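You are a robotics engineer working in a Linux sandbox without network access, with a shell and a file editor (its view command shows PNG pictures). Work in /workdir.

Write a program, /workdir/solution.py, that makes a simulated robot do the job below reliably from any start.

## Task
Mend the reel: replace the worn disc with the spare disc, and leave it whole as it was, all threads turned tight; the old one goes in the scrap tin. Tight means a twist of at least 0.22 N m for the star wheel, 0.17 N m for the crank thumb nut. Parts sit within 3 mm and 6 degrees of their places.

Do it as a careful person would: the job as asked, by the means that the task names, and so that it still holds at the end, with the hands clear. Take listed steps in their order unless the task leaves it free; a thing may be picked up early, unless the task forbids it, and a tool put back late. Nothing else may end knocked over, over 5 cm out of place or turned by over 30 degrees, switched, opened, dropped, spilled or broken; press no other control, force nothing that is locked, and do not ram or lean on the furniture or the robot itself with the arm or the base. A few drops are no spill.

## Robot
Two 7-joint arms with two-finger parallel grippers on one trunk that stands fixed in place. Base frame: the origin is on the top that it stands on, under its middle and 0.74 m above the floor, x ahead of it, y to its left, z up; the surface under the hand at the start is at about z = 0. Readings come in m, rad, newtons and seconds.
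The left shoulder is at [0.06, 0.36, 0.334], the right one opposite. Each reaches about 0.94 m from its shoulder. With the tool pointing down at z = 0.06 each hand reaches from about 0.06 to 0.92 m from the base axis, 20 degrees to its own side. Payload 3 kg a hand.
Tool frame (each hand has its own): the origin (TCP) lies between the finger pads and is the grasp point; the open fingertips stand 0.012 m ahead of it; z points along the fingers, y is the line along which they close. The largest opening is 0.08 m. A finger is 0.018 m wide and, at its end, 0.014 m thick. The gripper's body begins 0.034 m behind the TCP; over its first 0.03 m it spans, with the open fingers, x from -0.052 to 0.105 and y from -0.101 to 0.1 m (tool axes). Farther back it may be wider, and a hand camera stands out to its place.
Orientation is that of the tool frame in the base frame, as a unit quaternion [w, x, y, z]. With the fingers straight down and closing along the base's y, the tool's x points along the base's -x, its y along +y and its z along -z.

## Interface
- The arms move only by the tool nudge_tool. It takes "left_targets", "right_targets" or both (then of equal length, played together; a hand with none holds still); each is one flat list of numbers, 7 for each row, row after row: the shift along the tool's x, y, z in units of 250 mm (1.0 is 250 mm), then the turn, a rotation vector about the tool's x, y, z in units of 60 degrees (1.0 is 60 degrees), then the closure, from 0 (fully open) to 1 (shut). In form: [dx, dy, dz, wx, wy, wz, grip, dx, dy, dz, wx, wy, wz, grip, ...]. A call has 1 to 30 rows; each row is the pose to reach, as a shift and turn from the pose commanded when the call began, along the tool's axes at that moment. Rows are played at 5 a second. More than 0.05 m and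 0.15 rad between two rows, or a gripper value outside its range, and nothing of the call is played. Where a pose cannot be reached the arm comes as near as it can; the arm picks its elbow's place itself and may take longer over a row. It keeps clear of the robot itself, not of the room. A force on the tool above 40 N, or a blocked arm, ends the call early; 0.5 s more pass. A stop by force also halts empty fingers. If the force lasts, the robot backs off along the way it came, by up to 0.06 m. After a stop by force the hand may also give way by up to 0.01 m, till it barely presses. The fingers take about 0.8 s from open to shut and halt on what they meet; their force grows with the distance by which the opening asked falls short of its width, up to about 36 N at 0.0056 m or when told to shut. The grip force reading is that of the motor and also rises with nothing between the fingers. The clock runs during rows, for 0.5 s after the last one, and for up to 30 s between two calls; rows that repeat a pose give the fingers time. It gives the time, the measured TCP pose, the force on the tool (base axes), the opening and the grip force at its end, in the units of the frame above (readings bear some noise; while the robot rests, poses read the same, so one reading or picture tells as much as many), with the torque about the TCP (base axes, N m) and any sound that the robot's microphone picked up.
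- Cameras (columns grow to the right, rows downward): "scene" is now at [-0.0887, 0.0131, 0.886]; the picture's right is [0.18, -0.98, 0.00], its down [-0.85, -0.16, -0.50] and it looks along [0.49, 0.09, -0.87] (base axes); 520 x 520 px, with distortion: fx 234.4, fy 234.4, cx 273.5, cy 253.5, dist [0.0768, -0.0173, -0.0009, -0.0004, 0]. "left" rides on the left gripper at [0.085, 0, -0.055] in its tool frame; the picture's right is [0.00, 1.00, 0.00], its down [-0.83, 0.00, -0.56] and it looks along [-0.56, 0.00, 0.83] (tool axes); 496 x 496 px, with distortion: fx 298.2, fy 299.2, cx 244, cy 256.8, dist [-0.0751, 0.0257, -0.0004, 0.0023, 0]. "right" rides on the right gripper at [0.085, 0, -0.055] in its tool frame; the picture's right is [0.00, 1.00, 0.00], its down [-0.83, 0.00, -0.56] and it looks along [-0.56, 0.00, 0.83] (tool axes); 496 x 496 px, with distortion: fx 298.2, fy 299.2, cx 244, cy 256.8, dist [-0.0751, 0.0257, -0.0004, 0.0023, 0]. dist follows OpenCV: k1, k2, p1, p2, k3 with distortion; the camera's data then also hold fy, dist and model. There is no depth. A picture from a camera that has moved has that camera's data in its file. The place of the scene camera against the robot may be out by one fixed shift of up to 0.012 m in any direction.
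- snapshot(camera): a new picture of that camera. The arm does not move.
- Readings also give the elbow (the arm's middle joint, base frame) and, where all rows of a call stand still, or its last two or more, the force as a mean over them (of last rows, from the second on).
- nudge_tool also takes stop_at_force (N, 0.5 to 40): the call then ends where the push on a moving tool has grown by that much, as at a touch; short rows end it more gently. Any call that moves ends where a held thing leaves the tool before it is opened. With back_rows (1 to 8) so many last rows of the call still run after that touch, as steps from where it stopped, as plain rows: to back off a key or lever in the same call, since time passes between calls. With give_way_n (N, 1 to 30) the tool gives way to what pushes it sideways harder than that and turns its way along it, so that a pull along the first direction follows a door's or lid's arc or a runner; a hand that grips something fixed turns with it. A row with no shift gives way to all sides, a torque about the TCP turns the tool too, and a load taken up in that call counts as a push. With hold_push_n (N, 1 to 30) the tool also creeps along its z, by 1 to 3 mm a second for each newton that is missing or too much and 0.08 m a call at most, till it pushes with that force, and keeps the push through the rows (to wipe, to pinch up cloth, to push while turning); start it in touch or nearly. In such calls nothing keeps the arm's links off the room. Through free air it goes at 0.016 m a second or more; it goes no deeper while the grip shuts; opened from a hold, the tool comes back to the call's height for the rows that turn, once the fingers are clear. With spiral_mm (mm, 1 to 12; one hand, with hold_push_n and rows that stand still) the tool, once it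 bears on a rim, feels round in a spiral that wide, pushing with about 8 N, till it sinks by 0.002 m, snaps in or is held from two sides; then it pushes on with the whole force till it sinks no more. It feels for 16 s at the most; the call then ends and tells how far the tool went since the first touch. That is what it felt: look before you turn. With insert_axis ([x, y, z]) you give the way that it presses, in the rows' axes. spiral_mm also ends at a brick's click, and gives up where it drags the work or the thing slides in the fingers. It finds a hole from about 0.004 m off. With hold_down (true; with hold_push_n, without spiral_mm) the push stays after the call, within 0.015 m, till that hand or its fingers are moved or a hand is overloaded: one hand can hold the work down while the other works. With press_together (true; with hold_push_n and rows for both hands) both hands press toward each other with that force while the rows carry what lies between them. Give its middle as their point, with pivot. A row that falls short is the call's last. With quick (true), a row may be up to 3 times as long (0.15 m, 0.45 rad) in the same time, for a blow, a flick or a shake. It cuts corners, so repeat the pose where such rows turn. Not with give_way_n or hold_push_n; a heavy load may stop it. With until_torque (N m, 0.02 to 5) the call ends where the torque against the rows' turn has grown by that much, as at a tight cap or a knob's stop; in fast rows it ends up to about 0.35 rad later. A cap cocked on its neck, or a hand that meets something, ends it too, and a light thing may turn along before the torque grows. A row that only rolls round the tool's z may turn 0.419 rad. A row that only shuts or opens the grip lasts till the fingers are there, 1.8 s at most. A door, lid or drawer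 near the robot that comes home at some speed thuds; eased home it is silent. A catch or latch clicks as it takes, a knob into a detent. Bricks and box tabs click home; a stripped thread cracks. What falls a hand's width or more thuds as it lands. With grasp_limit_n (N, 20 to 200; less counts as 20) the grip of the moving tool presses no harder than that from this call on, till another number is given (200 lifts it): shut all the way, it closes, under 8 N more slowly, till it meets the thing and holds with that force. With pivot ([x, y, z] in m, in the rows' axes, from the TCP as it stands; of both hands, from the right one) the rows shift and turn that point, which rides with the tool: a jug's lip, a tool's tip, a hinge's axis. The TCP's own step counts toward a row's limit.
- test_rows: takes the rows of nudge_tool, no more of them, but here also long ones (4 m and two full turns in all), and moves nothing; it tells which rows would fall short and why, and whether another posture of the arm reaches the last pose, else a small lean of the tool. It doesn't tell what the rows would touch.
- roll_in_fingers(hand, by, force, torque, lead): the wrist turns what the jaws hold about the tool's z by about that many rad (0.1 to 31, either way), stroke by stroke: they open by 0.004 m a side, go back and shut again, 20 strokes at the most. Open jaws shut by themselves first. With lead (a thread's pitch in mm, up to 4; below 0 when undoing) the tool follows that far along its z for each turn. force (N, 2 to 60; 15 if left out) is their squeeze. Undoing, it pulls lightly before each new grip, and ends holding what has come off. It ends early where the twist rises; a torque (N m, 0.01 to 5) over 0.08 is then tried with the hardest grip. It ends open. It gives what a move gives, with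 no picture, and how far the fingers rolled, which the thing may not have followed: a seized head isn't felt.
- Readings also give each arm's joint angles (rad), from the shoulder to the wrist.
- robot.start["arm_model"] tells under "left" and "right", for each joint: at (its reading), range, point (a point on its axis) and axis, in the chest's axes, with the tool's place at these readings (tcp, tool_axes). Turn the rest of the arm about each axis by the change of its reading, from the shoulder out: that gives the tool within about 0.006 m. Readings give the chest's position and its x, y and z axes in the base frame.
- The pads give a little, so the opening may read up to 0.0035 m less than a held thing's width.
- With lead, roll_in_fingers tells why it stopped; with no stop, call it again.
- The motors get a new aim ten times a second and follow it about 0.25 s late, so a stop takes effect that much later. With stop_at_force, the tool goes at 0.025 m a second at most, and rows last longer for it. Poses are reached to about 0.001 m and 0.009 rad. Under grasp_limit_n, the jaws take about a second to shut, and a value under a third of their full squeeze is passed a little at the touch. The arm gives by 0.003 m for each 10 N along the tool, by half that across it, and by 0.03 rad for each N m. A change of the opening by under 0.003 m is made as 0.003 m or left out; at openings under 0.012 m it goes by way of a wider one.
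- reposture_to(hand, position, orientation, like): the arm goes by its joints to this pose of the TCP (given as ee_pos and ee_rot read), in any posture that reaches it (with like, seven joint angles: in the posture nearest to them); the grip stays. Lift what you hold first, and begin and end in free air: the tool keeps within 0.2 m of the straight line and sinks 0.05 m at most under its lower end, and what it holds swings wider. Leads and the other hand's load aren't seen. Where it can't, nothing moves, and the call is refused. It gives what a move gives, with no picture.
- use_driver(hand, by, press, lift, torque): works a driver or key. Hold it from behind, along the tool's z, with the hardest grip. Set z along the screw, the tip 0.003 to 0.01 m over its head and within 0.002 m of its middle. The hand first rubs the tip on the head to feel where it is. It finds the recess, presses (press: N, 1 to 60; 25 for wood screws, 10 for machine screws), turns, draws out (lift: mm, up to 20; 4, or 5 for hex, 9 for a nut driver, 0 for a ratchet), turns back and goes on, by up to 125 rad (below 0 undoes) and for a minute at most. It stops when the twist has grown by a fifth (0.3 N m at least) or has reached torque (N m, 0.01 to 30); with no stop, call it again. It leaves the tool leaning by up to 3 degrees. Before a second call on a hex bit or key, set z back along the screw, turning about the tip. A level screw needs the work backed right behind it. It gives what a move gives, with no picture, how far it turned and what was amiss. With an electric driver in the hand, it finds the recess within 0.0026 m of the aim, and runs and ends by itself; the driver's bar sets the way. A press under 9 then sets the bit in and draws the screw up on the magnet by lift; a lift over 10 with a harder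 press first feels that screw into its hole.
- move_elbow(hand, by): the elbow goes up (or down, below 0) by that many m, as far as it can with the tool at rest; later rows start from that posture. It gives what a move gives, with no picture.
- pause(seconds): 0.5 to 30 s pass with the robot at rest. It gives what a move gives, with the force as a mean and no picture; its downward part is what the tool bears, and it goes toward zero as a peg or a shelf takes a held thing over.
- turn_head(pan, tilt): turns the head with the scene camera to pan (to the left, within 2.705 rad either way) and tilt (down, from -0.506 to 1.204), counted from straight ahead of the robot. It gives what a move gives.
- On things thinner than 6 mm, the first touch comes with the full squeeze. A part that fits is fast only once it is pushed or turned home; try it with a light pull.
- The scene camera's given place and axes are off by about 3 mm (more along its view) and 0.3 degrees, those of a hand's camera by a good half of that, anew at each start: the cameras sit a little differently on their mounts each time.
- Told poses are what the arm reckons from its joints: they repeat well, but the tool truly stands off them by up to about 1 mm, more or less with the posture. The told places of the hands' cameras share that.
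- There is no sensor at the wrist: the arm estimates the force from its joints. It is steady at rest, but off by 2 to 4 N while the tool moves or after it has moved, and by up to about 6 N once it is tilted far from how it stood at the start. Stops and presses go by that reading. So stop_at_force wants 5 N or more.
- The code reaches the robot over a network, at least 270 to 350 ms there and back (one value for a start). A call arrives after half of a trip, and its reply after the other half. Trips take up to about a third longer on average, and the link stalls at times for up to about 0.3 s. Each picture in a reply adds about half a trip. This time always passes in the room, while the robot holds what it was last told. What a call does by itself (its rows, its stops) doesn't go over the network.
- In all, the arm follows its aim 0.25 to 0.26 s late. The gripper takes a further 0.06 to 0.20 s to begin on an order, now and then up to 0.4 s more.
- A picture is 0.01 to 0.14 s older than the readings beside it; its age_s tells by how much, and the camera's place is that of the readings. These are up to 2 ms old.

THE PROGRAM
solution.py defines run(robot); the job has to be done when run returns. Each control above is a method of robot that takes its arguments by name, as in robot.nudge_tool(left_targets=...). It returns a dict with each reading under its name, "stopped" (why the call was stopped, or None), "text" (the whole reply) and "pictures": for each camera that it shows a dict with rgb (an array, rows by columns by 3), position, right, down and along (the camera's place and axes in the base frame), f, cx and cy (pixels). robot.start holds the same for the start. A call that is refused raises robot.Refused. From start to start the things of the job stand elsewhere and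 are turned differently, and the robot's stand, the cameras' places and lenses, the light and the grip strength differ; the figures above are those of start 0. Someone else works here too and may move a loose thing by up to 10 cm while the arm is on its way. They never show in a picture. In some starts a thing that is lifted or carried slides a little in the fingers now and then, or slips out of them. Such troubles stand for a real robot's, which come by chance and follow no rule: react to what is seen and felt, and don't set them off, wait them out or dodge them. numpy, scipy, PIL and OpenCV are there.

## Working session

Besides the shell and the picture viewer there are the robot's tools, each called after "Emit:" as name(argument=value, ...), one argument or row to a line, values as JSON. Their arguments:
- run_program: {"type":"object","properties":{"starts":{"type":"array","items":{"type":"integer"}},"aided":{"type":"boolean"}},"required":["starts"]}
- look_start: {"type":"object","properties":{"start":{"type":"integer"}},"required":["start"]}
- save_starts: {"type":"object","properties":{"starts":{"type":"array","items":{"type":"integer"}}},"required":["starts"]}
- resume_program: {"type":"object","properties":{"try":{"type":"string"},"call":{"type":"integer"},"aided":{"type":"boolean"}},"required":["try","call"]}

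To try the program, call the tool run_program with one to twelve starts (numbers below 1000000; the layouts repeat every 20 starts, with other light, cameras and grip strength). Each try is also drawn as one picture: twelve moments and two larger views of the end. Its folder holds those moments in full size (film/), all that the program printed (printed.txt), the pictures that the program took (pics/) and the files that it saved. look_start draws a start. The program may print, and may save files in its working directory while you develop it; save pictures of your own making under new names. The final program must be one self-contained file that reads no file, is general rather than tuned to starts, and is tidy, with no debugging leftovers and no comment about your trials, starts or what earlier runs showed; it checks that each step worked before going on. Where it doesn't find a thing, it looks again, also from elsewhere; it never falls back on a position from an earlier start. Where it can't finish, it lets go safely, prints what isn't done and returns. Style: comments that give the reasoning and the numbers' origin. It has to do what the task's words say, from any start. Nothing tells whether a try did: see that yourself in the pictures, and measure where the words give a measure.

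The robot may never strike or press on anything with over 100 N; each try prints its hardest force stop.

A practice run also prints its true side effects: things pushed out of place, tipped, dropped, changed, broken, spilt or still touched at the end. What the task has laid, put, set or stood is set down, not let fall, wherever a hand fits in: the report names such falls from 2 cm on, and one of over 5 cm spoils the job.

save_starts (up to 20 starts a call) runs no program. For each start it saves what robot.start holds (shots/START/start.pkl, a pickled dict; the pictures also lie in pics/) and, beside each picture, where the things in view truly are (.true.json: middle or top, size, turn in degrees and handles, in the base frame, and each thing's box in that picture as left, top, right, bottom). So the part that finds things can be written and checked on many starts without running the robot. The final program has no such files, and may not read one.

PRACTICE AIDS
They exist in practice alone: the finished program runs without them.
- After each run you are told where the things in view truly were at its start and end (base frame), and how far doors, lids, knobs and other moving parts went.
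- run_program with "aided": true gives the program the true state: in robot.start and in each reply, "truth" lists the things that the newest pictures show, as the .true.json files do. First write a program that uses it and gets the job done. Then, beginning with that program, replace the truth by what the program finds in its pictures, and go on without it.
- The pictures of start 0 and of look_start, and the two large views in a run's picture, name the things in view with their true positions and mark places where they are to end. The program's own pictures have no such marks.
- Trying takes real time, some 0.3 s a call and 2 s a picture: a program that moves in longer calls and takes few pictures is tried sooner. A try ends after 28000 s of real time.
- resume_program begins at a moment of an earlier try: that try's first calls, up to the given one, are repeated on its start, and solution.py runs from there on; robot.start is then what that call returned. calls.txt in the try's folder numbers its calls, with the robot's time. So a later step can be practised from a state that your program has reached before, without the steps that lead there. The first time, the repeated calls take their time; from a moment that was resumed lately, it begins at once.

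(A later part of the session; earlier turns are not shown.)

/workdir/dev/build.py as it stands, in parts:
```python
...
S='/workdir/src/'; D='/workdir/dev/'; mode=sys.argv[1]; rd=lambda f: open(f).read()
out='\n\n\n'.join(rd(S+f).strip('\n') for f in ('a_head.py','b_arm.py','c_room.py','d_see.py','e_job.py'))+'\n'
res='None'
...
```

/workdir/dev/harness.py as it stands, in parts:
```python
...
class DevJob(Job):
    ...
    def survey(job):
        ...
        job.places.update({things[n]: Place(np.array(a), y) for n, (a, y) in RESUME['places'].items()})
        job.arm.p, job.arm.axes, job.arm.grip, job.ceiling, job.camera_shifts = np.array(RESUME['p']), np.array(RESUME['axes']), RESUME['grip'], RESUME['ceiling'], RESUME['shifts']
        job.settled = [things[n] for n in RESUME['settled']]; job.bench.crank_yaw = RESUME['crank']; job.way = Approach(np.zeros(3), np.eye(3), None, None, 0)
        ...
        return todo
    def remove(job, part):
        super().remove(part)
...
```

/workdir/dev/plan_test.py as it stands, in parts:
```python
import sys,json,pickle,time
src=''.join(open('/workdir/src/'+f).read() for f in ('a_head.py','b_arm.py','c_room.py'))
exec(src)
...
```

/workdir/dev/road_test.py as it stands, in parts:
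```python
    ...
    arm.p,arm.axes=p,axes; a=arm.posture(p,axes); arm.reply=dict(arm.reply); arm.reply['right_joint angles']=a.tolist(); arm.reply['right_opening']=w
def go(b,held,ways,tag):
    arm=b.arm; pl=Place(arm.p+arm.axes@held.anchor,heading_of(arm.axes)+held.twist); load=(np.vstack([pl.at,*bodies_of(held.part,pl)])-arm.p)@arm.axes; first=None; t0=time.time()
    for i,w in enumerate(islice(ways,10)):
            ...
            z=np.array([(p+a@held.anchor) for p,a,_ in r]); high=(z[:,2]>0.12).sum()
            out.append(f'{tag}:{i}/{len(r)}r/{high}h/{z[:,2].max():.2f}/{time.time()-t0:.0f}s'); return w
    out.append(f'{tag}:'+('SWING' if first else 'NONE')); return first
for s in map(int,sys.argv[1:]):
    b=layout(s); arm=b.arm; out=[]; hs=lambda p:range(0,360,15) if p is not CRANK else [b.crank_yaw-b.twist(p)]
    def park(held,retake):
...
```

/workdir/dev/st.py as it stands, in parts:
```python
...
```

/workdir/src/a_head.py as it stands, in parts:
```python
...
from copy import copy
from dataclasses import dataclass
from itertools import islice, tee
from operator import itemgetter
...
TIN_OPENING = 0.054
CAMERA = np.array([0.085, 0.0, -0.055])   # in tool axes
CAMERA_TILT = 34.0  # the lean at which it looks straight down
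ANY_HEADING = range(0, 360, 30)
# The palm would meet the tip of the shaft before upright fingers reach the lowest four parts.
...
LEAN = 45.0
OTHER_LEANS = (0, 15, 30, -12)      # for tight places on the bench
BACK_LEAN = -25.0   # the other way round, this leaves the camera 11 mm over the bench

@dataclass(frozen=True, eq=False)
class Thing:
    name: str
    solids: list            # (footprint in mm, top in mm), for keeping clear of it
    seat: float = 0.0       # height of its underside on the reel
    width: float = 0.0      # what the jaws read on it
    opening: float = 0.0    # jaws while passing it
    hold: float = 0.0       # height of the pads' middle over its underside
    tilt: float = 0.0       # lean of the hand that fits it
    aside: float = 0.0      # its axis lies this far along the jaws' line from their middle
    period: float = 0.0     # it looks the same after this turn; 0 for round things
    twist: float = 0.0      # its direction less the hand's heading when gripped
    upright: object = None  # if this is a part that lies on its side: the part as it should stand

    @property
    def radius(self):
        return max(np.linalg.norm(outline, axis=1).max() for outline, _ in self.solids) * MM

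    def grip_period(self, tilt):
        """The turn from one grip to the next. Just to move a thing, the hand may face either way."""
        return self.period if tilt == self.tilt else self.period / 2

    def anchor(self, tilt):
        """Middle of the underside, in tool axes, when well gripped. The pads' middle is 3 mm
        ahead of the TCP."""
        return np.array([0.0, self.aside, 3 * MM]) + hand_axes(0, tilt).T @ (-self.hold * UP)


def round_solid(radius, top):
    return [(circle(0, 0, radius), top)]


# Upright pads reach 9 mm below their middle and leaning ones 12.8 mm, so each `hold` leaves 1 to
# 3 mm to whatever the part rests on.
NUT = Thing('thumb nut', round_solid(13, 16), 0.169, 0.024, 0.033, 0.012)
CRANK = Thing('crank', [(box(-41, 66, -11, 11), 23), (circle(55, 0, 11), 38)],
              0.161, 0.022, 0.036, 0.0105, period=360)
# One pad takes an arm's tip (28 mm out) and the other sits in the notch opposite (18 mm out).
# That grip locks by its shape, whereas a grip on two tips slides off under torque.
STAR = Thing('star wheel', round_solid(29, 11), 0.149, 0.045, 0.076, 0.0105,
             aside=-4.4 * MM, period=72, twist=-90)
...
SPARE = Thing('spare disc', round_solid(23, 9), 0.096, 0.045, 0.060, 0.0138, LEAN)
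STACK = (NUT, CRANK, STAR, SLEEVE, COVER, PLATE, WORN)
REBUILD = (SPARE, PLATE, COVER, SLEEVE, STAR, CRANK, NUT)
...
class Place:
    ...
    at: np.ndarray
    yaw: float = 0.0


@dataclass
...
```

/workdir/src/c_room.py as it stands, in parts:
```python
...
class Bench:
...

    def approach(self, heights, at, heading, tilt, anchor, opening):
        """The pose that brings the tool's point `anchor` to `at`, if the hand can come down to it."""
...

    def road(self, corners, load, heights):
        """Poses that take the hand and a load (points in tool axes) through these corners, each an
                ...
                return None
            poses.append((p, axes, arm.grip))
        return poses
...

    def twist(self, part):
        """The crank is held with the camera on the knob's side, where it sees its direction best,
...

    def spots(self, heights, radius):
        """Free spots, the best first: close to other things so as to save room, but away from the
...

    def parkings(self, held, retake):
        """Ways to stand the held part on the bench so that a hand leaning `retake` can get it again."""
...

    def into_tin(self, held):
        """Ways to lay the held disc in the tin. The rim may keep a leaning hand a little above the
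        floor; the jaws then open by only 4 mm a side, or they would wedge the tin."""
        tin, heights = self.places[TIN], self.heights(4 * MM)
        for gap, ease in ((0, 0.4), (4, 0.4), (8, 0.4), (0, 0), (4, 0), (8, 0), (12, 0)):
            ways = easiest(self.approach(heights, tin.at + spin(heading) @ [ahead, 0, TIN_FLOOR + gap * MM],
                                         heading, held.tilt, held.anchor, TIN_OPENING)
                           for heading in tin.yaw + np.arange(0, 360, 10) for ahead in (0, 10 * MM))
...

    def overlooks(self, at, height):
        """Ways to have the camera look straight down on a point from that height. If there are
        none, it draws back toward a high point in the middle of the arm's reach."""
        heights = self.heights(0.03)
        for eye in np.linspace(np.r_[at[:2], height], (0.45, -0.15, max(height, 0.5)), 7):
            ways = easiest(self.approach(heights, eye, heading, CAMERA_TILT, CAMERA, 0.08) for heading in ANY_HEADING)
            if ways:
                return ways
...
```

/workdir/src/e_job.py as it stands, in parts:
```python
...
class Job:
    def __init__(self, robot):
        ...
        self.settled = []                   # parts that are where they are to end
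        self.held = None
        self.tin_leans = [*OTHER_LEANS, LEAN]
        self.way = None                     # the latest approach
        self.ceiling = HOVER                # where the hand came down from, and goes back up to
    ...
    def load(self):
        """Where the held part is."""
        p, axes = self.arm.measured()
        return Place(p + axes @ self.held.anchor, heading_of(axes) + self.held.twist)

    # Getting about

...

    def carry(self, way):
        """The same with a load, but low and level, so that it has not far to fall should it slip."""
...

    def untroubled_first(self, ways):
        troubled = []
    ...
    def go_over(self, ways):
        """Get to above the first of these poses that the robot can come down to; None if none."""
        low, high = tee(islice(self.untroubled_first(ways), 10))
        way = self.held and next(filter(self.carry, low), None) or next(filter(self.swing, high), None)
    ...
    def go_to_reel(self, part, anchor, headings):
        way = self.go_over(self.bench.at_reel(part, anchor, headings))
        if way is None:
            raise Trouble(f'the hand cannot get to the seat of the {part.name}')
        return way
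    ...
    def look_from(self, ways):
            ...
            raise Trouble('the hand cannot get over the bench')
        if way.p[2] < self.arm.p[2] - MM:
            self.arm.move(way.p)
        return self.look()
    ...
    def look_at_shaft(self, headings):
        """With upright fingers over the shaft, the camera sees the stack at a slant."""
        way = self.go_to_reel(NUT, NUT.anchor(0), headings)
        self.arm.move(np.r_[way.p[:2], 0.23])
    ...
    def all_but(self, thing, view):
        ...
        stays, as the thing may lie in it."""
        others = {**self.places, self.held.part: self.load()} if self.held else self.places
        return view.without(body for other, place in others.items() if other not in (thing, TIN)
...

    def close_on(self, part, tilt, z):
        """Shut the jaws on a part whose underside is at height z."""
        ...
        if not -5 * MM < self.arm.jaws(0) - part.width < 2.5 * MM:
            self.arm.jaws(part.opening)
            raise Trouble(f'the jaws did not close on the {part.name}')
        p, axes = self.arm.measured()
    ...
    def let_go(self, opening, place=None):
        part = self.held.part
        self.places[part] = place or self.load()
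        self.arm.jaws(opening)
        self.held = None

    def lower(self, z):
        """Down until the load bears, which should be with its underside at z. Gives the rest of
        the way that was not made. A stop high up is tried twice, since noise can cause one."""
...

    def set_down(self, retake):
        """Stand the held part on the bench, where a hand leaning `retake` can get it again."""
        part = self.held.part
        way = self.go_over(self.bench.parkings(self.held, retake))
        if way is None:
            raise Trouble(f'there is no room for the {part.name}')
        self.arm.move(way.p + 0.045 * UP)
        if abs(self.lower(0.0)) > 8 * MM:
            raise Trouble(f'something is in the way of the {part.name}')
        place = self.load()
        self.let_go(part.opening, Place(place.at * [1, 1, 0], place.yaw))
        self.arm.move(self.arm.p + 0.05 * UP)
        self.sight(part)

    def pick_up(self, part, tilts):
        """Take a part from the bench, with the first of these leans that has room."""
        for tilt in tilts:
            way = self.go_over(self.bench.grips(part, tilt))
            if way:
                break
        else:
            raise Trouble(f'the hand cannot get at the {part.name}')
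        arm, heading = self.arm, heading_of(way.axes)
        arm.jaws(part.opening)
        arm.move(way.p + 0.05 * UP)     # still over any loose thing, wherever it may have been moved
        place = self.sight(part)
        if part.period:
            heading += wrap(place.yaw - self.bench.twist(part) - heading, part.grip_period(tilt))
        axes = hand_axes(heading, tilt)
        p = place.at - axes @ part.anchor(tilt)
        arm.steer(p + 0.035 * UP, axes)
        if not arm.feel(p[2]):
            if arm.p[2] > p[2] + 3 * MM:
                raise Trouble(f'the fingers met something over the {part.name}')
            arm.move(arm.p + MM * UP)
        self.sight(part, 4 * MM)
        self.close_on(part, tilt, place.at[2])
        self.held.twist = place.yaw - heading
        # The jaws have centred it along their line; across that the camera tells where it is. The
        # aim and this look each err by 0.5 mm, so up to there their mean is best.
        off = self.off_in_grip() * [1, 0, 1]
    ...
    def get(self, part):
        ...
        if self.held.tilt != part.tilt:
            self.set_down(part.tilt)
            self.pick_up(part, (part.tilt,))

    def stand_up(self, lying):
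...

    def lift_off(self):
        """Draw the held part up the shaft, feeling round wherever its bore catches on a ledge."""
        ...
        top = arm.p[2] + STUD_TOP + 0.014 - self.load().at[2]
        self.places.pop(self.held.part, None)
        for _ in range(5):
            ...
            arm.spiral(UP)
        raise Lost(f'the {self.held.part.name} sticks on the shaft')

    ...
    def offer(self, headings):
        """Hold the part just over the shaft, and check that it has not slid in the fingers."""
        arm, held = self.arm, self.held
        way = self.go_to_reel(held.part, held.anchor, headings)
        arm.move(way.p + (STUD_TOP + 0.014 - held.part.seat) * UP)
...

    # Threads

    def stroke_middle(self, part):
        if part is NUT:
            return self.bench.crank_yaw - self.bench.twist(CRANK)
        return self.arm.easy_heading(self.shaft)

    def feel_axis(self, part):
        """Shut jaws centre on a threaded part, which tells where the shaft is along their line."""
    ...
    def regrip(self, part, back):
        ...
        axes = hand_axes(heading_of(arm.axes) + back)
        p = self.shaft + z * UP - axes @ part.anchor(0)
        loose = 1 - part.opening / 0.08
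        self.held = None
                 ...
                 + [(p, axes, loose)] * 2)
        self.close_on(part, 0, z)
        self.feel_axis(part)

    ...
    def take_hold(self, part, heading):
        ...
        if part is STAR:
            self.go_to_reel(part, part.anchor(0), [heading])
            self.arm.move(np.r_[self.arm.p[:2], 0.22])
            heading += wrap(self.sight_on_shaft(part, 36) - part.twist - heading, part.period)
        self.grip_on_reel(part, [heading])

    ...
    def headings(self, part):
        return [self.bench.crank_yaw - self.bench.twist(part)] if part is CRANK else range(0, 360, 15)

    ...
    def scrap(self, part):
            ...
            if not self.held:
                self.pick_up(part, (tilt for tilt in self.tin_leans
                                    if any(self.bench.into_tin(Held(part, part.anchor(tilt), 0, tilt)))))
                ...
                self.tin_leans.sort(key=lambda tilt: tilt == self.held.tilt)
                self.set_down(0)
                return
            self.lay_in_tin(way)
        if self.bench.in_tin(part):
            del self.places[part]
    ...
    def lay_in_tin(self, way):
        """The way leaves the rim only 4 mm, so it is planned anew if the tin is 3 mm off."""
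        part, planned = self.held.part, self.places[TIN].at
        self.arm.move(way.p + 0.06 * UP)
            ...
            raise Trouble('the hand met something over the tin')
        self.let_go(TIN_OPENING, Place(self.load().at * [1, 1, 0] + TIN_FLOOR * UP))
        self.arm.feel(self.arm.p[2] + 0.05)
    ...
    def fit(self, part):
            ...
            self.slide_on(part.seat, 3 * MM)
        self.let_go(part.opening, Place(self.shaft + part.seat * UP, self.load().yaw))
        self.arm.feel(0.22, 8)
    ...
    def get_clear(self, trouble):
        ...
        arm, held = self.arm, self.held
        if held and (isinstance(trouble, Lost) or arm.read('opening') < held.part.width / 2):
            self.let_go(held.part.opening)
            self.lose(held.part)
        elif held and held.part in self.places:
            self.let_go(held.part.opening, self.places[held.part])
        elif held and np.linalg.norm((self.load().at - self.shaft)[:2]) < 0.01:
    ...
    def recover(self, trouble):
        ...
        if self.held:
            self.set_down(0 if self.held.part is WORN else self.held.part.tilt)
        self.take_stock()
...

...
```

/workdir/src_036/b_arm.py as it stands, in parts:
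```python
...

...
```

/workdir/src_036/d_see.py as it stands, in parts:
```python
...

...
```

```bash
cd /workdir && cp -r src src_037 && python - <<'EOF'
def edit(f,*pairs):
    p='/workdir/src/'+f; s=open(p).read()
    for a,b in pairs:
        if isinstance(a,tuple):
            i=s.index(a[0]); j=s.index(a[1],i); s=s[:i]+b+s[j:]
        else:
            assert a in s,(f,a); s=s.replace(a,b)
    open(p,'w').write(s)
edit('a_head.py',
("from dataclasses import dataclass\nfrom itertools import islice, tee","from dataclasses import dataclass, replace\nfrom itertools import islice, product, tee"),
("""CAMERA = np.array([0.085, 0.0, -0.055])   # in tool axes
CAMERA_TILT = 34.0  # the lean at which it looks straight down
""","""PADS = np.array([0.0, 0.0, 0.003])        # their middle, in tool axes
CAMERA = np.array([0.085, 0.0, -0.055])
"""),
("OTHER_LEANS = (0, 15, 30, -12)      # for tight places on the bench","ANY_LEAN = (0, 15, 30, -12, LEAN)     # for tight places on the bench"),
(("@dataclass(frozen=True, eq=False)\nclass Thing:","STACK = (NUT"),'''@dataclass(frozen=True, eq=False)
class Grip:
    """How the hand holds a part."""
    at: tuple               # the point of the part that is midway between the pads
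    width: float            # what the jaws read on it
    opening: float          # jaws while passing it
    tilt: float = 0.0       # lean of the hand
    twist: float = 0.0      # the part's direction less the hand's heading

    @property
    def anchor(self):
        """The middle of the part's underside, in tool axes."""
        return PADS - hand_axes(-self.twist, self.tilt).T @ self.at

    def shifted(self, off):
        """The same with the part this far from there, in tool axes."""
        return replace(self, at=self.at - hand_axes(-self.twist, self.tilt) @ off)

    def varied(self, tilt, turn=0.0, slide=0.0):
        """With another lean, from another side, or off the middle of the pads, which are 18 mm square
        and stay 1 mm over the bench."""
        x, y, z = self.at + spin(-self.twist) @ [slide, 0, 0]
        lowest = MM + 9 * MM * np.abs(hand_axes(0, tilt)[2]).sum()
        return replace(self, at=(x, y, max(z, lowest)), tilt=tilt, twist=self.twist + turn)


@dataclass(frozen=True, eq=False)
class Thing:
    name: str
    solids: list            # (footprint in mm, top in mm), for keeping clear of it
    seat: float = 0.0       # height of its underside on the reel
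    grip: Grip = None       # the one that it needs there
    handles: tuple = ()     # further grips, good only for moving it about
    period: float = 0.0     # it looks the same after this turn; 0 for round things
    upright: object = None  # if this is a part that lies on its side: the part as it should stand

    @property
    def radius(self):
        return max(np.linalg.norm(outline, axis=1).max() for outline, _ in self.solids) * MM

    def other_grips(self):
        """Every way to take it just to move it, the plainest first."""
        choices = product((0, 6 * MM, -6 * MM), (self.grip, *self.handles), ANY_LEAN, (0, 180) if self.period else (0,))
        return [grip.varied(tilt, turn, slide) for slide, grip, tilt, turn in choices]


def round_solid(radius, top):
    return [(circle(0, 0, radius), top)]


# Upright pads reach 9 mm below their middle and leaning ones 12.8 mm, so each grip leaves 1 to 3 mm
# to whatever the part rests on.
DISC_GRIP = Grip((0, 0, 0.0138), 0.045, 0.060, LEAN)
KNOB_GRIP = Grip((0.0528, 0, 0.026), 0.021, 0.036)
NUT = Thing('thumb nut', round_solid(13, 16), 0.169, Grip((0, 0, 0.012), 0.024, 0.033))
CRANK = Thing('crank', [(box(-41, 66, -11, 11), 23), (circle(55, 0, 11), 38)], 0.161,
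              Grip((0, 0, 0.0105), 0.022, 0.036), (KNOB_GRIP.varied(0, 90), KNOB_GRIP), period=360)
# One pad takes an arm's tip (28 mm out) and the other sits in the notch opposite (18 mm out).
# That grip locks by its shape, whereas a grip on two tips slides off under torque.
STAR = Thing('star wheel', round_solid(29, 11), 0.149, Grip((0.0044, 0, 0.0105), 0.045, 0.076, twist=-90), period=72)
SLEEVE = Thing('sleeve', round_solid(9, 16), 0.133, Grip((0, 0, 0.012), 0.017, 0.032))
COVER = Thing('cover', round_solid(28, 36), 0.097, Grip((0, 0, 0.015), 0.055, 0.070, LEAN))
PLATE = Thing('pressure plate', round_solid(23, 16), 0.105, DISC_GRIP)
WORN = Thing('worn disc', round_solid(23, 9), 0.096, DISC_GRIP)
SPARE = Thing('spare disc', round_solid(23, 9), 0.096, DISC_GRIP)
'''),
(('@dataclass\nclass Place:',"    tilt: float\n"),'''@dataclass
class Place:
    """Where a thing is: the middle of its underside, and its direction."""
    at: np.ndarray
    yaw: float = 0.0
'''),
("    yaw: float = 0.0\n    tilt: float\n","    yaw: float = 0.0\n"),
)
edit('b_arm.py',
("self.grip","self.closure"),
("for p, axes, grip in poses for v in np.r_[","for p, axes, closure in poses for v in np.r_["),
("(np.pi / 3), grip]]","(np.pi / 3), closure]]"),
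("(TCP, axes, grip) poses","(TCP, axes, closure) poses"),
)
edit('c_room.py',
("arm.grip","arm.closure"),
(("    def approach(self, heights","    def road(self"),'''    def approach(self, heights, at, heading, grip):
        """The pose that holds a part at this point, if the hand can come down to it."""
        def posture(p, start=None):
            angles = self.arm.posture(p, axes, start)
            return angles if angles is not None and heights.clears(arm_points(self.arm, angles)) else None

        axes = hand_axes(heading, grip.tilt)
        p = at - axes @ grip.anchor
        low = posture(p) if heights.clears(p + hand_points(grip.opening) @ axes.T) else None
        if low is None:
            return None
        # Near its own foot the arm cannot lift the hand far without throwing the elbow back.
        for z in (HOVER, 0.28, 0.22, 0.16):
            above = np.r_[p[:2], max(p[2], z)]
            high = posture(above, low)
            if high is not None:
                play = np.abs(np.array([low, high])[:, :, None] - self.arm.limits).min()
                return Approach(p, axes, above, high, play - (HOVER - z))
        return None

    def clear_swing(self, start, end):
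        """Whether the hand, with 15 mm more for a load, passes over everything between two postures.
        These may themselves be within the margin, if the way from them leaves it at once or steadily."""
        heights, hand, inside = self.heights(0.02), hand_points(0.08), []
        for angles in np.linspace(start, end, 25):
            p, axes = self.arm.forward(angles)[:2]
            points = np.vstack([p + hand @ axes.T - 0.015 * UP, arm_points(self.arm, angles)])
            inside.append((heights.depths(points) > 0).sum())
        if all(inside):
            return False
        ends = [counts[:counts.index(0)] for counts in (inside, inside[::-1])]
        return sum(map(sum, ends)) == sum(inside) and all(len(end) < 4 or max(end) == end[0] for end in ends)

'''),
(("    def twist(self, part):","    def spots(self"),'''    def fitting(self, part):
        """The grip for the reel. The crank is held with the camera on the knob's side, where it sees its
        direction best, unless the wrist then lacks the 40 degrees either way that the nut needs."""
        if part is CRANK and abs(wrap(self.crank_yaw - self.arm.easy_heading(self.places[REEL].at))) > 115:
            return part.grip.varied(0, 180)
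        return part.grip

    def at_reel(self, part, grip, headings):
        """Ways to hold a part at its seat. The grips are laid out to fit the reel and its stack."""
        heights = HeightMap({t: place for t, place in self.places.items() if t is LEAFLET}, 0.02)
        at = self.places[REEL].at + part.seat * UP
        return easiest(self.approach(heights, at, heading, grip) for heading in headings)

    def on_bench(self, part, grip):
        """Ways to take a part from the bench, first those that leave a wide berth."""
        place = self.places[part]
        headings = place.yaw - grip.twist + np.arange(0, 360, part.period or 10)
        for margin, ease in ((0.016, 0.4), (0.005, 0.0)):
            heights = self.heights(margin, but=part)
            ways = easiest(self.approach(heights, place.at, heading, grip) for heading in headings)
            yield from (way for way in ways if way.ease > ease)

'''),
(("    def parkings(self","    def into_tin"),'''    def parkings(self, part, grip, retake):
        """Ways to stand a part on the bench so that the grip `retake` can get it again."""
        for margin, ease in ((0.016, 0.45), (0.007, 0.2)):
            heights = self.heights(margin)

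            def ways(spot, headings, grip):
                return [way for way in easiest(self.approach(heights, spot, heading, grip) for heading in headings)
                        if way.ease > ease]

            for spot in self.spots(heights, part.radius):
                again = ways(spot, range(0, 360, 20), retake)
                headings = [heading_of(way.axes) + retake.twist - grip.twist for way in again]
                if again and not part.period and retake.tilt != grip.tilt:
                    headings = range(0, 360, 20)
                yield from ways(spot, headings, grip)[:1]

'''),
("    def into_tin(self, held):\n        \"\"\"Ways to lay the held disc","    def into_tin(self, grip):\n        \"\"\"Ways to lay a disc"),
("        tin, heights = self.places[TIN], self.heights(4 * MM)\n","        tin, heights, grip = self.places[TIN], self.heights(4 * MM), replace(grip, opening=TIN_OPENING)\n"),
("heading, held.tilt, held.anchor, TIN_OPENING)","heading, grip)"),
(("    def overlooks(self","            if ways:"),'''    def overlooks(self, at, height):
        """Ways to have the camera look straight down on a point from that height, as it does at a lean
        of 34. If there are none, it draws back toward a high point in the middle of the arm's reach."""
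        heights, camera = self.heights(0.03), Grip((0, 0, 0), 0.08, 0.08, 34).shifted(CAMERA - PADS)
        for eye in np.linspace(np.r_[at[:2], height], (0.45, -0.15, max(height, 0.5)), 7):
            ways = easiest(self.approach(heights, eye, heading, camera) for heading in ANY_HEADING)
'''),
)
edit('d_see.py',
(("def fallen(part, grip","# The sleeve is as long"),'''def fallen(part, point, width, side=1, **traits):
    """A part that lies on its side, as a thing of its own. The origin is under this point on the
    axis of a round stretch, `width` across, and x points to the part's top."""
    axes = np.array([[0, side, 0], [0, 0, side], [1, 0, 0]])
    shape = [(body - point) @ axes + width / 2 * UP for body in SHAPES[part] if np.ptp(body[:, 2])]
    footprint = cv2.convexHull(np.vstack(shape)[:, :2].astype(np.float32))[:, 0] / MM
    grip = Grip((0, 0, width / 2), width, width + 0.015).varied(LEAN, 180)
    thing = Thing(f'fallen {part.name}', [(footprint, width / MM)], grip=grip, upright=part, **traits)
    SHAPES[thing] = shape
    return thing


# The parts that can come to rest on their sides. The crank has two sides and is stood up by its
# knob; the upper edge of its arm stands out over any disc that it may lie against.
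FALLEN_SLEEVE = fallen(SLEEVE, 0.008 * UP, 0.017, period=180)
FALLEN = [FALLEN_SLEEVE, fallen(NUT, 0.008 * UP, 0.025, period=360), fallen(COVER, 0.013 * UP, 0.055, period=360),
          *(fallen(CRANK, KNOB_GRIP.at, KNOB_GRIP.width, side, period=360,
                   handles=(Grip((-0.0217, -0.043 * side, 0.021), 0.009, 0.024, twist=90),)) for side in (1, -1))]
'''))
EOF
tail -20 src/a_head.py; grep -n "held\|\.tilt\|anchor\|twist(\|\.opening\|\.twist\|aside\|arm.grip" src/e_job.py | wc -l
```

```text
# The star's stroke is three of its five arms, so that every grip is the same.
THREADS = {NUT: Thread(0.174, 1915, 72, 0.17), STAR: Thread(0.157, 2170, 216, 0.22)}

REEL = Thing('reel', [(box(-75, 75, -45, 117), 14), (circle(0, 18, 54), 89),
                      (box(-45, 45, 60, 100), 92), (circle(0, 0, 26), 96), (circle(0, 0, 6), 176)],
             period=360)
TIN = Thing('scrap tin', [(box(x0, x1, y0, y1), 28) for x0, x1, y0, y1 in (
    (-55, 55, -45, -42), (-55, 55, 42, 45), (-55, -52, -45, 45), (52, 55, -45, 45))], period=180)
# The leaflet is an A3 sheet that leans back on a prop: 193 mm deep, its top edge 265 mm high.
LEAFLET = Thing('leaflet', [(box(-212, 212, y, 98), min(268, 2 * (y + 108))) for y in range(-98, 36, 7)],
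                period=360)


@dataclass
class Place:
    """Where a thing is: the middle of its underside, and its direction."""
    at: np.ndarray
    yaw: float = 0.0


85
```

```bash
cd /workdir && cat > dev/ed.py <<'EOF'
def edit(f,*pairs):
    p=f if f.startswith('/') else '/workdir/src/'+f; s=open(p).read()
    for a,b in pairs:
        if isinstance(a,tuple):
            i=s.index(a[0]); j=s.index(a[1],i); s=s[:i]+b+s[j:]
        else:
            assert a in s,(f,a); s=s.replace(a,b)
    open(p,'w').write(s)
EOF
cd dev && python - <<'EOF'
from ed import edit
edit('e_job.py',
("""        self.held = None
        self.tin_leans = [*OTHER_LEANS, LEAN]
""","""        self.held = self.grip = None        # the part in the hand, and how it sits there
        self.tin_leans = list(ANY_LEAN)     # in the order in which to try them
"""),
("Place(p + axes @ self.held.anchor, heading_of(axes) + self.held.twist)","Place(p + axes @ self.grip.anchor, heading_of(axes) + self.grip.twist)"),
(("    def carry(self, way):","    def untroubled_first"),'''    def glide(self, way):
        """The same by rows, low and level, as things should be carried."""
        arm, load = self.arm, np.zeros((0, 3))
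        if self.held:
            load = (np.vstack([self.load().at, *bodies_of(self.held, self.load())]) - arm.p) @ arm.axes
        poses = self.bench.low_road(way, load)
        if not (poses and arm.can_follow(poses + [(way.p, way.axes, arm.closure)])):
            return False
        self.ceiling = min(self.ceiling, way.above[2])
        arm.play(arm.line(poses[0][0], 0.04) + poses + poses[-1:])
        arm.swing(arm.p, arm.axes, np.array(arm.read('joint angles')))     # only ends the kept pose's drift
        self.ceiling = way.above[2]
        return True

'''),
(("        low, high = tee(islice","        if way is None:\n            raise Trouble(f'the hand cannot get to the seat"),'''        ways, again = tee(islice(self.untroubled_first(ways), 10))
        rather, otherwise = (self.glide, self.swing) if self.held else (self.swing, self.glide)
        way = next(filter(rather, ways), None) or next(filter(otherwise, again), None)
        self.way = way or self.way
        return way

    def go_to_reel(self, part, grip, headings):
        way = self.go_over(self.bench.at_reel(part, grip, headings))
'''),
("        if way.p[2] < self.arm.p[2] - MM:\n","        if abs(way.p[2] - self.arm.p[2]) > MM:\n"),
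("self.go_to_reel(NUT, NUT.anchor(0), headings)","self.go_to_reel(NUT, NUT.grip, headings)"),
("{**self.places, self.held.part: self.load()}","{**self.places, self.held: self.load()}"),
(("    def close_on(self","    def lower(self"),'''    def close_on(self, part, grip, z):
        """Shut the jaws on a part whose underside is at height z."""
        # The pads have a recess, so they may read up to 5 mm less on the same part.
        if not -5 * MM < self.arm.jaws(0) - grip.width < 2.5 * MM:
            self.arm.jaws(grip.opening)
            raise Trouble(f'the jaws did not close on the {part.name}')
        p, axes = self.arm.measured()
        self.held, self.grip = part, grip.shifted(axes.T @ UP * (z - (p + axes @ grip.anchor)[2]))

    def off_in_grip(self):
        """How far the camera sees the held part from where it is taken to be, in tool axes. Along
        their own line the jaws have centred it."""
        part, expected = self.held, self.load()
        seen = find(self.look(), part, expected, 6 * MM, 10, 0.2)    # the pads hide some of it
        if seen is None or abs(wrap(seen.yaw - expected.yaw, part.period or 1)) > 5:
            raise Trouble(f'the {part.name} sits awry in the fingers')
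        return self.arm.axes.T @ (seen.at - expected.at) * [1, 0, 1]

    def let_go(self, place=None):
        self.places[self.held] = place or self.load()
        self.arm.jaws(self.grip.opening)
        self.held = None

'''),
(("    def set_down(self","    def lift_off(self"),'''    def set_down(self, retake):
        """Stand the held part on the bench, where the grip `retake` can get it again."""
        part = self.held
        way = self.go_over(self.bench.parkings(part, self.grip, retake))
        if way is None:
            raise Trouble(f'there is no room for the {part.name}')
        self.arm.move(way.p + 0.045 * UP)
        if abs(self.lower(0.0)) > 8 * MM:
            raise Trouble(f'something is in the way of the {part.name}')
        place = self.load()
        self.let_go(Place(place.at * [1, 1, 0], place.yaw))
        self.arm.move(self.arm.p + 0.05 * UP)
        self.sight(part)

    def pick_up(self, part, grips):
        """Take a part from the bench with the first of these grips that has room, and tell which."""
        for grip in grips:
            way = self.go_over(self.bench.on_bench(part, grip))
            if way:
                break
        else:
            raise Trouble(f'the hand cannot get at the {part.name}')
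        arm, heading = self.arm, heading_of(way.axes)
        arm.jaws(grip.opening)
        arm.move(way.p + 0.05 * UP)     # still over any loose thing, wherever it may have been moved
        place = self.sight(part)
        if part.period:
            heading += wrap(place.yaw - grip.twist - heading, part.period)
        axes = hand_axes(heading, grip.tilt)
        p = place.at - axes @ grip.anchor
        arm.steer(p + 0.035 * UP, axes)
        if not arm.feel(p[2]):
            if arm.p[2] > p[2] + 3 * MM:
                raise Trouble(f'the fingers met something over the {part.name}')
            arm.move(arm.p + MM * UP)
        self.sight(part, 4 * MM)
        self.close_on(part, grip, place.at[2])
        # The aim and the look at the grip each err by 0.5 mm, so up to there their mean is best.
        off = self.off_in_grip()
        self.grip = self.grip.shifted(off - np.clip(off / 2, -0.5 * MM, 0.5 * MM))
        del self.places[part]
        arm.move(arm.p + 0.04 * UP)
        return grip

    def get(self, part):
        """Have a part in the hand with the grip that it needs. Where that has no room, another one
        first moves it into the open."""
        needed = self.bench.fitting(part)
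        if self.pick_up(part, [needed, *part.other_grips()]) is not needed:
            self.set_down(needed)
            self.pick_up(part, [needed])

    def stand_up(self, lying):
        """Take a fallen part with the hand leaning one way and put it down leaning the other way.
        That leaves it some 20 degrees off upright, and it tips onto its foot by itself."""
        self.get(lying)
        back = lying.grip.varied(BACK_LEAN)
        way = self.go_over(self.bench.parkings(lying, back, back))
        if way is None:
            raise Trouble(f'there is no room to stand up the {lying.upright.name}')
        self.arm.move(way.p + 0.06 * UP)
        self.lower(-0.02)
        self.let_go()
        self.lose(lying)
        self.arm.feel(self.arm.p[2] + 0.05, 8)
        self.take_stock()

    # On the shaft

    def grip_on_reel(self, part, headings):
        grip = self.bench.fitting(part)
        way = self.go_to_reel(part, grip, headings)
        self.arm.move(np.r_[way.p[:2], 0.22])
        self.arm.jaws(grip.opening)
        z = self.places[part].at[2]
        if not any(self.arm.feel(way.p[2] + z - part.seat, force) for force in (8, 6)):
            raise Trouble(f'the fingers met something over the {part.name}')
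        self.close_on(part, grip, z)

'''),
("self.places.pop(self.held.part, None)","self.places.pop(self.held, None)"),
("{self.held.part.name}","{self.held.name}"),
(("        arm, held = self.arm, self.held\n        way = self.go_to_reel","    # Threads"),'''        part = self.held
        way = self.go_to_reel(part, self.grip, headings)
        self.arm.move(way.p + (STUD_TOP + 0.014 - part.seat) * UP)
        if np.linalg.norm(self.off_in_grip()) > 2.5 * MM:
            raise Trouble(f'the {part.name} slid in the fingers')

'''),
("self.bench.crank_yaw - self.bench.twist(CRANK)","self.headings(CRANK)[0]"),
("    def feel_axis(self, part):","    def feel_axis(self):"),
("self.feel_axis(part)","self.feel_axis()"),
("""        p, axes = self.arm.measured()
        line = axes[:, 1] * [1, 1, 0]
        off = line @ (p - self.shaft) + part.aside
""","""        line = self.arm.measured()[1][:, 1] * [1, 1, 0]
        off = line @ (self.load().at - self.shaft)
"""),
("axes @ part.anchor(0)\n        loose = 1 - part.opening / 0.08","axes @ part.grip.anchor\n        loose = 1 - part.grip.opening / 0.08"),
("self.close_on(part, 0, z)","self.close_on(part, part.grip, z)"),
("self.go_to_reel(part, part.anchor(0), [heading])","self.go_to_reel(part, part.grip, [heading])"),
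("- part.twist - heading","- part.grip.twist - heading"),
("        self.arm.jaws(part.opening)\n        return loaded","        self.arm.jaws(part.grip.opening)\n        return loaded"),
("[self.bench.crank_yaw - self.bench.twist(part)]","[self.bench.crank_yaw - self.bench.fitting(part).twist]"),
("            self.set_down(part.tilt)\n\n    def scrap","            self.set_down(self.bench.fitting(part))\n\n    def scrap"),
(("                self.pick_up(part, (tilt for","                return\n            self.lay_in_tin"),'''                grips = map(part.grip.varied, self.tin_leans)
                self.pick_up(part, (grip for grip in grips if any(self.bench.into_tin(grip))))
            way = self.go_over(self.bench.into_tin(self.grip))
            if way is None:
                self.tin_leans.sort(key=lambda tilt: tilt == self.grip.tilt)
                self.set_down(part.grip.varied(0))
'''),
("part, planned = self.held.part, self.places[TIN].at","part, planned = self.held, self.places[TIN].at"),
("        self.let_go(TIN_OPENING, Place(self.load().at * [1, 1, 0] + TIN_FLOOR * UP))","        self.let_go(Place(self.load().at * [1, 1, 0] + TIN_FLOOR * UP), TIN_OPENING)"),
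("    def let_go(self, place=None):","    def let_go(self, place=None, opening=None):"),
("        self.arm.jaws(self.grip.opening)\n        self.held = None","        self.arm.jaws(opening or self.grip.opening)\n        self.held = None"),
("self.let_go(part.opening, Place(self.shaft","self.let_go(Place(self.shaft"),
("""< held.part.width / 2):
            self.let_go(held.part.opening)
            self.lose(held.part)
        elif held and held.part in self.places:
            self.let_go(held.part.opening, self.places[held.part])""","""< self.grip.width / 2):
            self.let_go()
            self.lose(held)
        elif held in self.places:
            self.let_go(self.places[held])"""),
("self.set_down(0 if self.held.part is WORN else self.held.part.tilt)","self.set_down(WORN.grip.varied(0) if self.held is WORN else self.bench.fitting(self.held))"),
("                self.set_down(0)\n","                self.set_down(self.grip)\n"),
("self.let_go(self.held.part.opening)","self.let_go()"),
)
EOF
cd ..; grep -n "held\.\|part\.tilt\|anchor\|twist(\|part\.opening\|part\.twist\|arm.grip\|OTHER_LEANS\|Held" src/*.py; python dev/build.py final && python dev/lint.py; awk 'length>120' solution.py
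```

```text
src/a_head.py:95:    def anchor(self):
src/c_room.py:121:        p = at - axes @ grip.anchor
src/e_job.py:32:        return Place(p + axes @ self.grip.anchor, heading_of(axes) + self.grip.twist)
src/e_job.py:253:        self.held, self.grip = part, grip.shifted(axes.T @ UP * (z - (p + axes @ grip.anchor)[2]))
src/e_job.py:308:        p = place.at - axes @ grip.anchor
src/e_job.py:367:        raise Lost(f'the {self.held.name} sticks on the shaft')
src/e_job.py:375:        raise Trouble(f'the {self.held.name} does not go down the shaft')
src/e_job.py:402:        p = self.shaft + z * UP - axes @ part.grip.anchor
src/e_job.py:431:        arm.play([(low + 3 * MM * UP, arm.axes, arm.grip)] * 2)
src/e_job.py:434:            arm.play([(low, arm.axes, arm.grip)] * 2)
src/e_job.py:480:    def released_twist(self, part):
src/e_job.py:499:            twists.append(self.released_twist(part))
```

```bash
cd /workdir/dev && sed -i 's/arm\.grip)/arm.closure)/' ../src/e_job.py && python - <<'EOF'
from ed import edit
edit('/workdir/dev/harness.py',
("job.arm.grip","job.arm.closure"),
(("    def remove(job, part):","    def released_twist"),'''    armed = False; quiet = False
    def glide(job, way):
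        if not (job.armed and job.held): return super().glide(way)
        arm, play = job.arm, job.arm.play
        def dropping(poses):
            del arm.play; job.armed = False; P = np.array([arm.p] + [p for p, _, _ in poses]); run = np.cumsum(np.linalg.norm(np.diff(P, axis=0), axis=1) + 0.004)
            n = int(np.searchsorted(run, job.rng.uniform(0, run[-1]))); wide = 1 - min(0.08, job.grip.width + 0.014) / 0.08; poses = poses + poses[-1:] * 3
            job.dropped = ((poses[n][0] - job.shaft) @ spin(job.places[REEL].yaw) * 1e3).round()
            if n > 24: play(poses[:n - 8]); poses, n = poses[n - 8:], 8
            play(poses[:n] + [(p, a, wide) for p, a, _ in poses[n:n + 2]]); raise Lost('dropped')
        arm.play = dropping
        try: return super().glide(way)
        finally: arm.__dict__.pop('play', None)
    def trial(job, part, action):
        job.armed, job.dropped, notes, c0 = True, None, [], job.robot.n
        try: action(); trouble = None
        except Trouble as t: trouble = t
        job.armed = False; Dev.known.pop(NAMES[part], None); rest = None; c1 = job.robot.n
        for k in range(4):
            try:
                try:
                    if trouble: notes.append(str(trouble)[-26:]); Dev.log.write(f'TROUBLE {trouble}\\n'); Job.recover(job, trouble)
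                finally: rest = rest or Dev.known.get(NAMES[part])
                for lying in FALLEN:
                    if lying in job.places: notes.append('stand'); job.stand_up(lying)
                if job.bench.on_reel(part):
                    notes.append('shaft'); job.unscrew(part) if part in THREADS else job.grip_on_reel(part, job.headings(part)); job.lift_off(); job.off_in_grip()
                elif part in job.places: job.get(part)
                else: trouble = None; continue
                break
            except (Trouble, job.robot.Refused) as t:
                trouble = t
                if 'nowhere' in str(t) and 'nowhere' in notes[-1] or 'get at' in str(t): notes.append(str(t)[-26:]); break
        now = Dev.known.get(NAMES[part]); ok = job.held is part and now and (now.get('tilt', 0) < 10 or part in (SLEEVE, WORN) and now['tilt'] > 170)
        print('OK ' if ok else 'BAD', part.name, f'c{c1} s{Dev.snaps}', job.dropped, rest and (((np.array(rest['centre']) - job.shaft) @ spin(job.places[REEL].yaw) * 1e3).round().tolist(), rest.get('tilt')), notes[1:] if job.dropped is not None else notes)
        if not ok and not job.held:
            job.missing.pop(part, None)
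            for t in [f for f in FALLEN if f.upright is part] + [part]: job.places.pop(t, None)
            if now: c = np.array(now['centre']); HeightMap.ROBOT.append((circle(c[0], c[1], part.radius * 0.8), c[2] + 0.015))
            if now and c[2] > 0.07: raise KeyError('on the reel')
        return ok
    def mend(job):
        if 'stats' not in TOPPLE: return super().mend()
        job.survey(); job.rng = np.random.default_rng(int(job.robot.t * 100))
        for part in STACK:
            park = lambda: job.set_down(job.bench.fitting(part))
            ok = job.trial(part, lambda: (job.remove(part), park()))
            for k in range(2 if part is CRANK else 1): ok = ok and job.trial(part, lambda: (job.offer(job.headings(part)), park()))
            if job.held: park()
'''))
edit('/workdir/dev/road_test.py',
("def go(b,held,ways,tag):","def go(b,part,held,ways,tag):"),("bodies_of(held.part","bodies_of(part"),
(("    b=layout(s)","    print(s"),'''    b=layout(s); arm=b.arm; out=[]; hs=lambda p:range(0,360,15) if p is not CRANK else [b.crank_yaw-b.fitting(p).twist]
    def park(p,g,retake):
        w=go(b,p,g,b.parkings(p,g,retake),p.name[:4]); b.places[p]=Place((w.p+w.axes@g.anchor)*[1,1,0],heading_of(w.axes)+g.twist); out[-1]+=str(w.p[:2]).replace(' ','')
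    def pick(p,grips):
        for g in grips:
            ws=list(islice(b.on_bench(p,g),10))
            if ws: break
        w=next((w for w in ws if b.clear_swing(b.at_reel(NUT,NUT.grip,ANY_HEADING)[0].angles,w.angles)),None)
        if not w: out.append('NOSWING'); w=ws[0]
        del b.places[p]; put(arm,w.p+0.04*UP,w.axes,g.width); return g
    for p in STACK:
        g=b.fitting(p); w=b.at_reel(p,g,hs(p))[0]; put(arm,w.p+(0.19-p.seat)*UP,w.axes,g.width); del b.places[p]
        if p is WORN:
            if not go(b,p,g,b.into_tin(g),'tin'): out.append(str([t for t in ANY_LEAN if any(b.into_tin(g.varied(t)))]))
        else: park(p,g,g)
    out.append('\\n    ')
    for p in REBUILD:
        need=b.fitting(p); g=pick(p,[need,*p.other_grips()])
        if g is not need: park(p,g,need); g=pick(p,[need])
        go(b,p,g,b.at_reel(p,g,hs(p)),p.name[:4]); b.places[p]=Place(b.places[REEL].at+p.seat*UP,b.crank_yaw)
'''),("/{len(r)}r/{high}h/{z[:,2].max():.2f}/{time.time()-t0:.0f}s","/{high}"))
EOF
cat > t2.py <<'EOF'
from st import *
b,d=state('037_start98',2); q=[q for q in d['queries'] if q['thing']=='fallen crank'][1]; pl=b.places.pop(FALLEN[-1]); print(pl)
f=FALLEN[-1]; b.places[f]=pl
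for g in [f.grip,*f.other_grips()]:
    w=next(b.on_bench(f,g),None)
    if w:
        del b.places[f]; k=next(b.parkings(f,g,f.grip)); print(np.array(g.at),g.tilt,g.twist,w.p,heading_of(w.axes),w.ease,k.p,heading_of(k.axes)); b.places[f]=pl
print(STAR.grip.anchor,COVER.grip.anchor,[(f.grip.at,f.grip.twist) for f in FALLEN],Grip((0, 0, 0), 0.08, 0.08, 34).shifted(CAMERA - PADS).anchor)
EOF
python t2.py; (python road_test.py 0 1 2 3 4 5 6 7 8 9 > /tmp/r1.txt 2>&1 &  python road_test.py 10 11 12 13 14 15 16 17 18 19 > /tmp/r2.txt 2>&1; wait); cat /tmp/r1.txt /tmp/r2.txt
```

```text
Place(at=array([ 0.354, -0.058,  0.   ]), yaw=106.46085161670955)
[-0.    -0.004  0.014] [-0.011  0.     0.014] [((np.float64(0.0), np.float64(0.0), np.float64(0.013727922061357856)), 180.0), ((np.float64(0.0), np.float64(0.0), np.float64(0.013727922061357856)), 180.0), ((np.float64(0.0), np.float64(0.0), np.float64(0.0275)), 180.0), ((np.float64(0.0), np.float64(0.0), np.float64(0.013727922061357856)), 180.0), ((np.float64(0.0), np.float64(0.0), np.float64(0.013727922061357856)), 180.0)] [ 0.085  0.    -0.055]
0 thum:0/7[0.260.2] cran:0/7[0.52-0.32] star:0/6[0.58-0.26] slee:0/18[0.6-0.18] cove:0/19[0.240.12] pres:0/19[0.64-0.36] tin:0/9 
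     spar:0/10 pres:0/19 cove:0/19 slee:0/18 star:0/6 cran:0/7 thum:0/7
1 thum:0/7[0.6-0.1] cran:0/7[0.44-0.14] star:0/6[0.52-0.14] slee:0/5[0.6-0.16] cove:0/10[0.52-0.24] pres:0/9[0.6-0.28] tin:0/33 
     spar:0/9 pres:0/9 cove:0/10 slee:0/5 star:0/6 cran:0/7 thum:0/7
2 thum:0/23[0.420.] cran:0/8[0.7-0.22] star:0/6[0.64-0.34] slee:0/8[0.56-0.32] cove:0/10[0.48-0.32] pres:0/9[0.4-0.28] tin:0/37 
     spar:0/20 pres:0/10 cove:0/9 slee:0/8 star:0/6 cran:0/8 thum:0/23
3 thum:0/16[0.260.2] cran:0/17[0.54-0.32] star:0/20[0.62-0.36] slee:0/6[0.48-0.28] cove:0/19[0.240.12] pres:0/9[0.4-0.32] tin:0/10 
     spar:0/9 pres:0/9 cove:0/19 slee:0/6 star:0/20 cran:0/17 thum:0/16
4 thum:0/12[0.5-0.1] cran:0/9[0.5-0.22] star:0/6[0.42-0.08] slee:0/7[0.52-0.16] cove:0/10[0.56-0.3] pres:0/9[0.48-0.34] tin:0/35 
     spar:0/10 pres:0/9 cove:0/10 slee:0/8 star:0/6 cran:0/9 thum:0/12
5 thum:0/11[0.48-0.2] cran:0/7[0.5-0.32] star:0/6[0.240.16] slee:0/15[0.58-0.28] cove:0/8[0.42-0.3] pres:0/36[0.56-0.36] tin:0/13 
     spar:0/9 pres:0/24 cove:0/8 slee:0/15 star:0/6 cran:0/7 thum:0/9
6 thum:0/7[0.44-0.08] cran:0/8[0.46-0.2] star:0/7[0.52-0.26] slee:0/5[0.44-0.14] cove:0/9[0.6-0.32] pres:0/9[0.48-0.34] tin:0/38 
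     spar:0/17 pres:0/9 cove:0/9 slee:0/5 star:0/7 cran:0/8 thum:0/7
7 thum:0/17[0.48-0.06] cran:0/7[0.46-0.18] star:0/8[0.52-0.28] slee:0/8[0.42-0.06] cove:0/11[0.42-0.3] pres:0/9[0.56-0.36] tin:0/10 
     spar:0/13 pres:0/9 cove:0/10 slee:0/8 star:0/8 cran:0/7 thum:0/17
8 thum:0/9[0.48-0.24] cran:0/22[0.58-0.3] star:0/8[0.48-0.32] slee:0/21[0.64-0.28] cove:0/6[0.38-0.36] pres:0/8[0.34-0.28] tin:0/6 
     spar:0/6 pres:0/6 cove:0/6 slee:0/21 star:0/8 cran:0/22 thum:0/9
9 thum:0/17[0.56-0.1] cran:0/6[0.5-0.24] star:0/6[0.48-0.32] slee:0/8[0.54-0.18] cove:0/6[0.38-0.36] pres:0/5[0.56-0.36] tin:0/5 
     spar:0/0[0.6-0.24] spar:0/15 pres:0/5 cove:0/6 slee:0/8 star:0/6 cran:0/6 thum:0/17
10 thum:0/25[0.260.2] cran:0/10[0.52-0.16] star:0/8[0.48-0.24] slee:0/9[0.6-0.16] cove:0/19[0.240.12] pres:0/10[0.44-0.32] tin:0/11 
     spar:0/12 pres:0/10 cove:0/19 slee:0/9 star:0/6 cran:0/10 thum:0/25
11 thum:0/15[0.52-0.2] cran:0/7[0.52-0.32] star:0/9[0.58-0.26] slee:0/19[0.64-0.2] cove:0/8[0.4-0.3] pres:0/21[0.64-0.36] tin:0/9 
     spar:0/14 pres:0/21 cove:0/8 slee:0/19 star:0/9 cran:0/7 thum:0/14
12 thum:0/13[0.260.1] cran:0/13[0.60.] star:0/6[0.240.18] slee:0/9[0.62-0.08] cove:1/9[0.54-0.12] pres:0/9[0.5-0.2] tin:0/10 
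     spar:0/9 pres:0/9 cove:0/9 slee:0/6 star:0/16 cran:0/13 thum:0/12
13 thum:0/7[0.260.2] cran:0/7[0.54-0.2] star:0/6[0.5-0.28] slee:0/8[0.5-0.36] cove:0/19[0.240.12] pres:0/9[0.4-0.28] tin:0/9 
     spar:0/10 pres:0/9 cove:0/19 slee:0/8 star:0/6 cran:0/7 thum:0/7
14 thum:0/12[0.6-0.1] cran:0/7[0.44-0.14] star:0/7[0.5-0.2] slee:0/6[0.54-0.12] cove:0/9[0.6-0.18] pres:0/10[0.54-0.28] tin:0/40 
     spar:0/37 pres:0/10 cove:0/9 slee:0/6 star:0/7 cran:0/7 thum:0/12
15 thum:0/8[0.42-0.04] cran:0/7[0.52-0.26] star:0/6[0.42-0.12] slee:0/5[0.58-0.28] cove:0/10[0.44-0.24] pres:0/9[0.64-0.32] tin:0/17 
     spar:0/0[0.7-0.26] spar:0/9 pres:0/9 cove:0/10 slee:0/5 star:0/6 cran:0/7 thum:0/8
16 thum:0/18[0.58-0.02] cran:0/7[0.5-0.28] star:0/10[0.58-0.1] slee:0/5[0.54-0.24] cove:0/6[0.4-0.32] pres:0/16[0.6-0.2] tin:0/5 
     spar:0/6 pres:0/16 cove:0/6 slee:0/5 star:0/16 cran:0/7 thum:0/18
17 thum:0/10[0.5-0.1] cran:0/9[0.5-0.22] star:0/6[0.42-0.1] slee:0/7[0.54-0.16] cove:0/10[0.54-0.32] pres:0/9[0.62-0.28] tin:0/38 
     spar:0/9 pres:0/9 cove:0/10 slee:0/6 star:0/6 cran:0/9 thum:0/10
18 thum:0/20[0.48-0.12] cran:0/7[0.48-0.24] star:0/5[0.48-0.32] slee:0/15[0.46-0.18] cove:0/9[0.36-0.22] pres:0/9[0.38-0.32] tin:NONE [15, 30] 
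     spar:0/13 pres:0/9 cove:0/9 slee:0/15 star:0/5 cran:0/7 thum:0/18
19 thum:0/7[0.260.2] cran:0/6[0.56-0.24] star:0/6[0.48-0.28] slee:0/15[0.6-0.2] cove:0/19[0.240.12] pres:0/9[0.38-0.3] tin:0/9 
     spar:0/14 pres:0/9 cove:0/19 slee:0/15 star:0/6 cran:0/6 thum:0/7
```

```bash
cd /workdir && python dev/build.py final && python dev/lint.py; TOPPLE=stats python dev/build.py dev && python -c "import solution"
```

```text
(no output)
```

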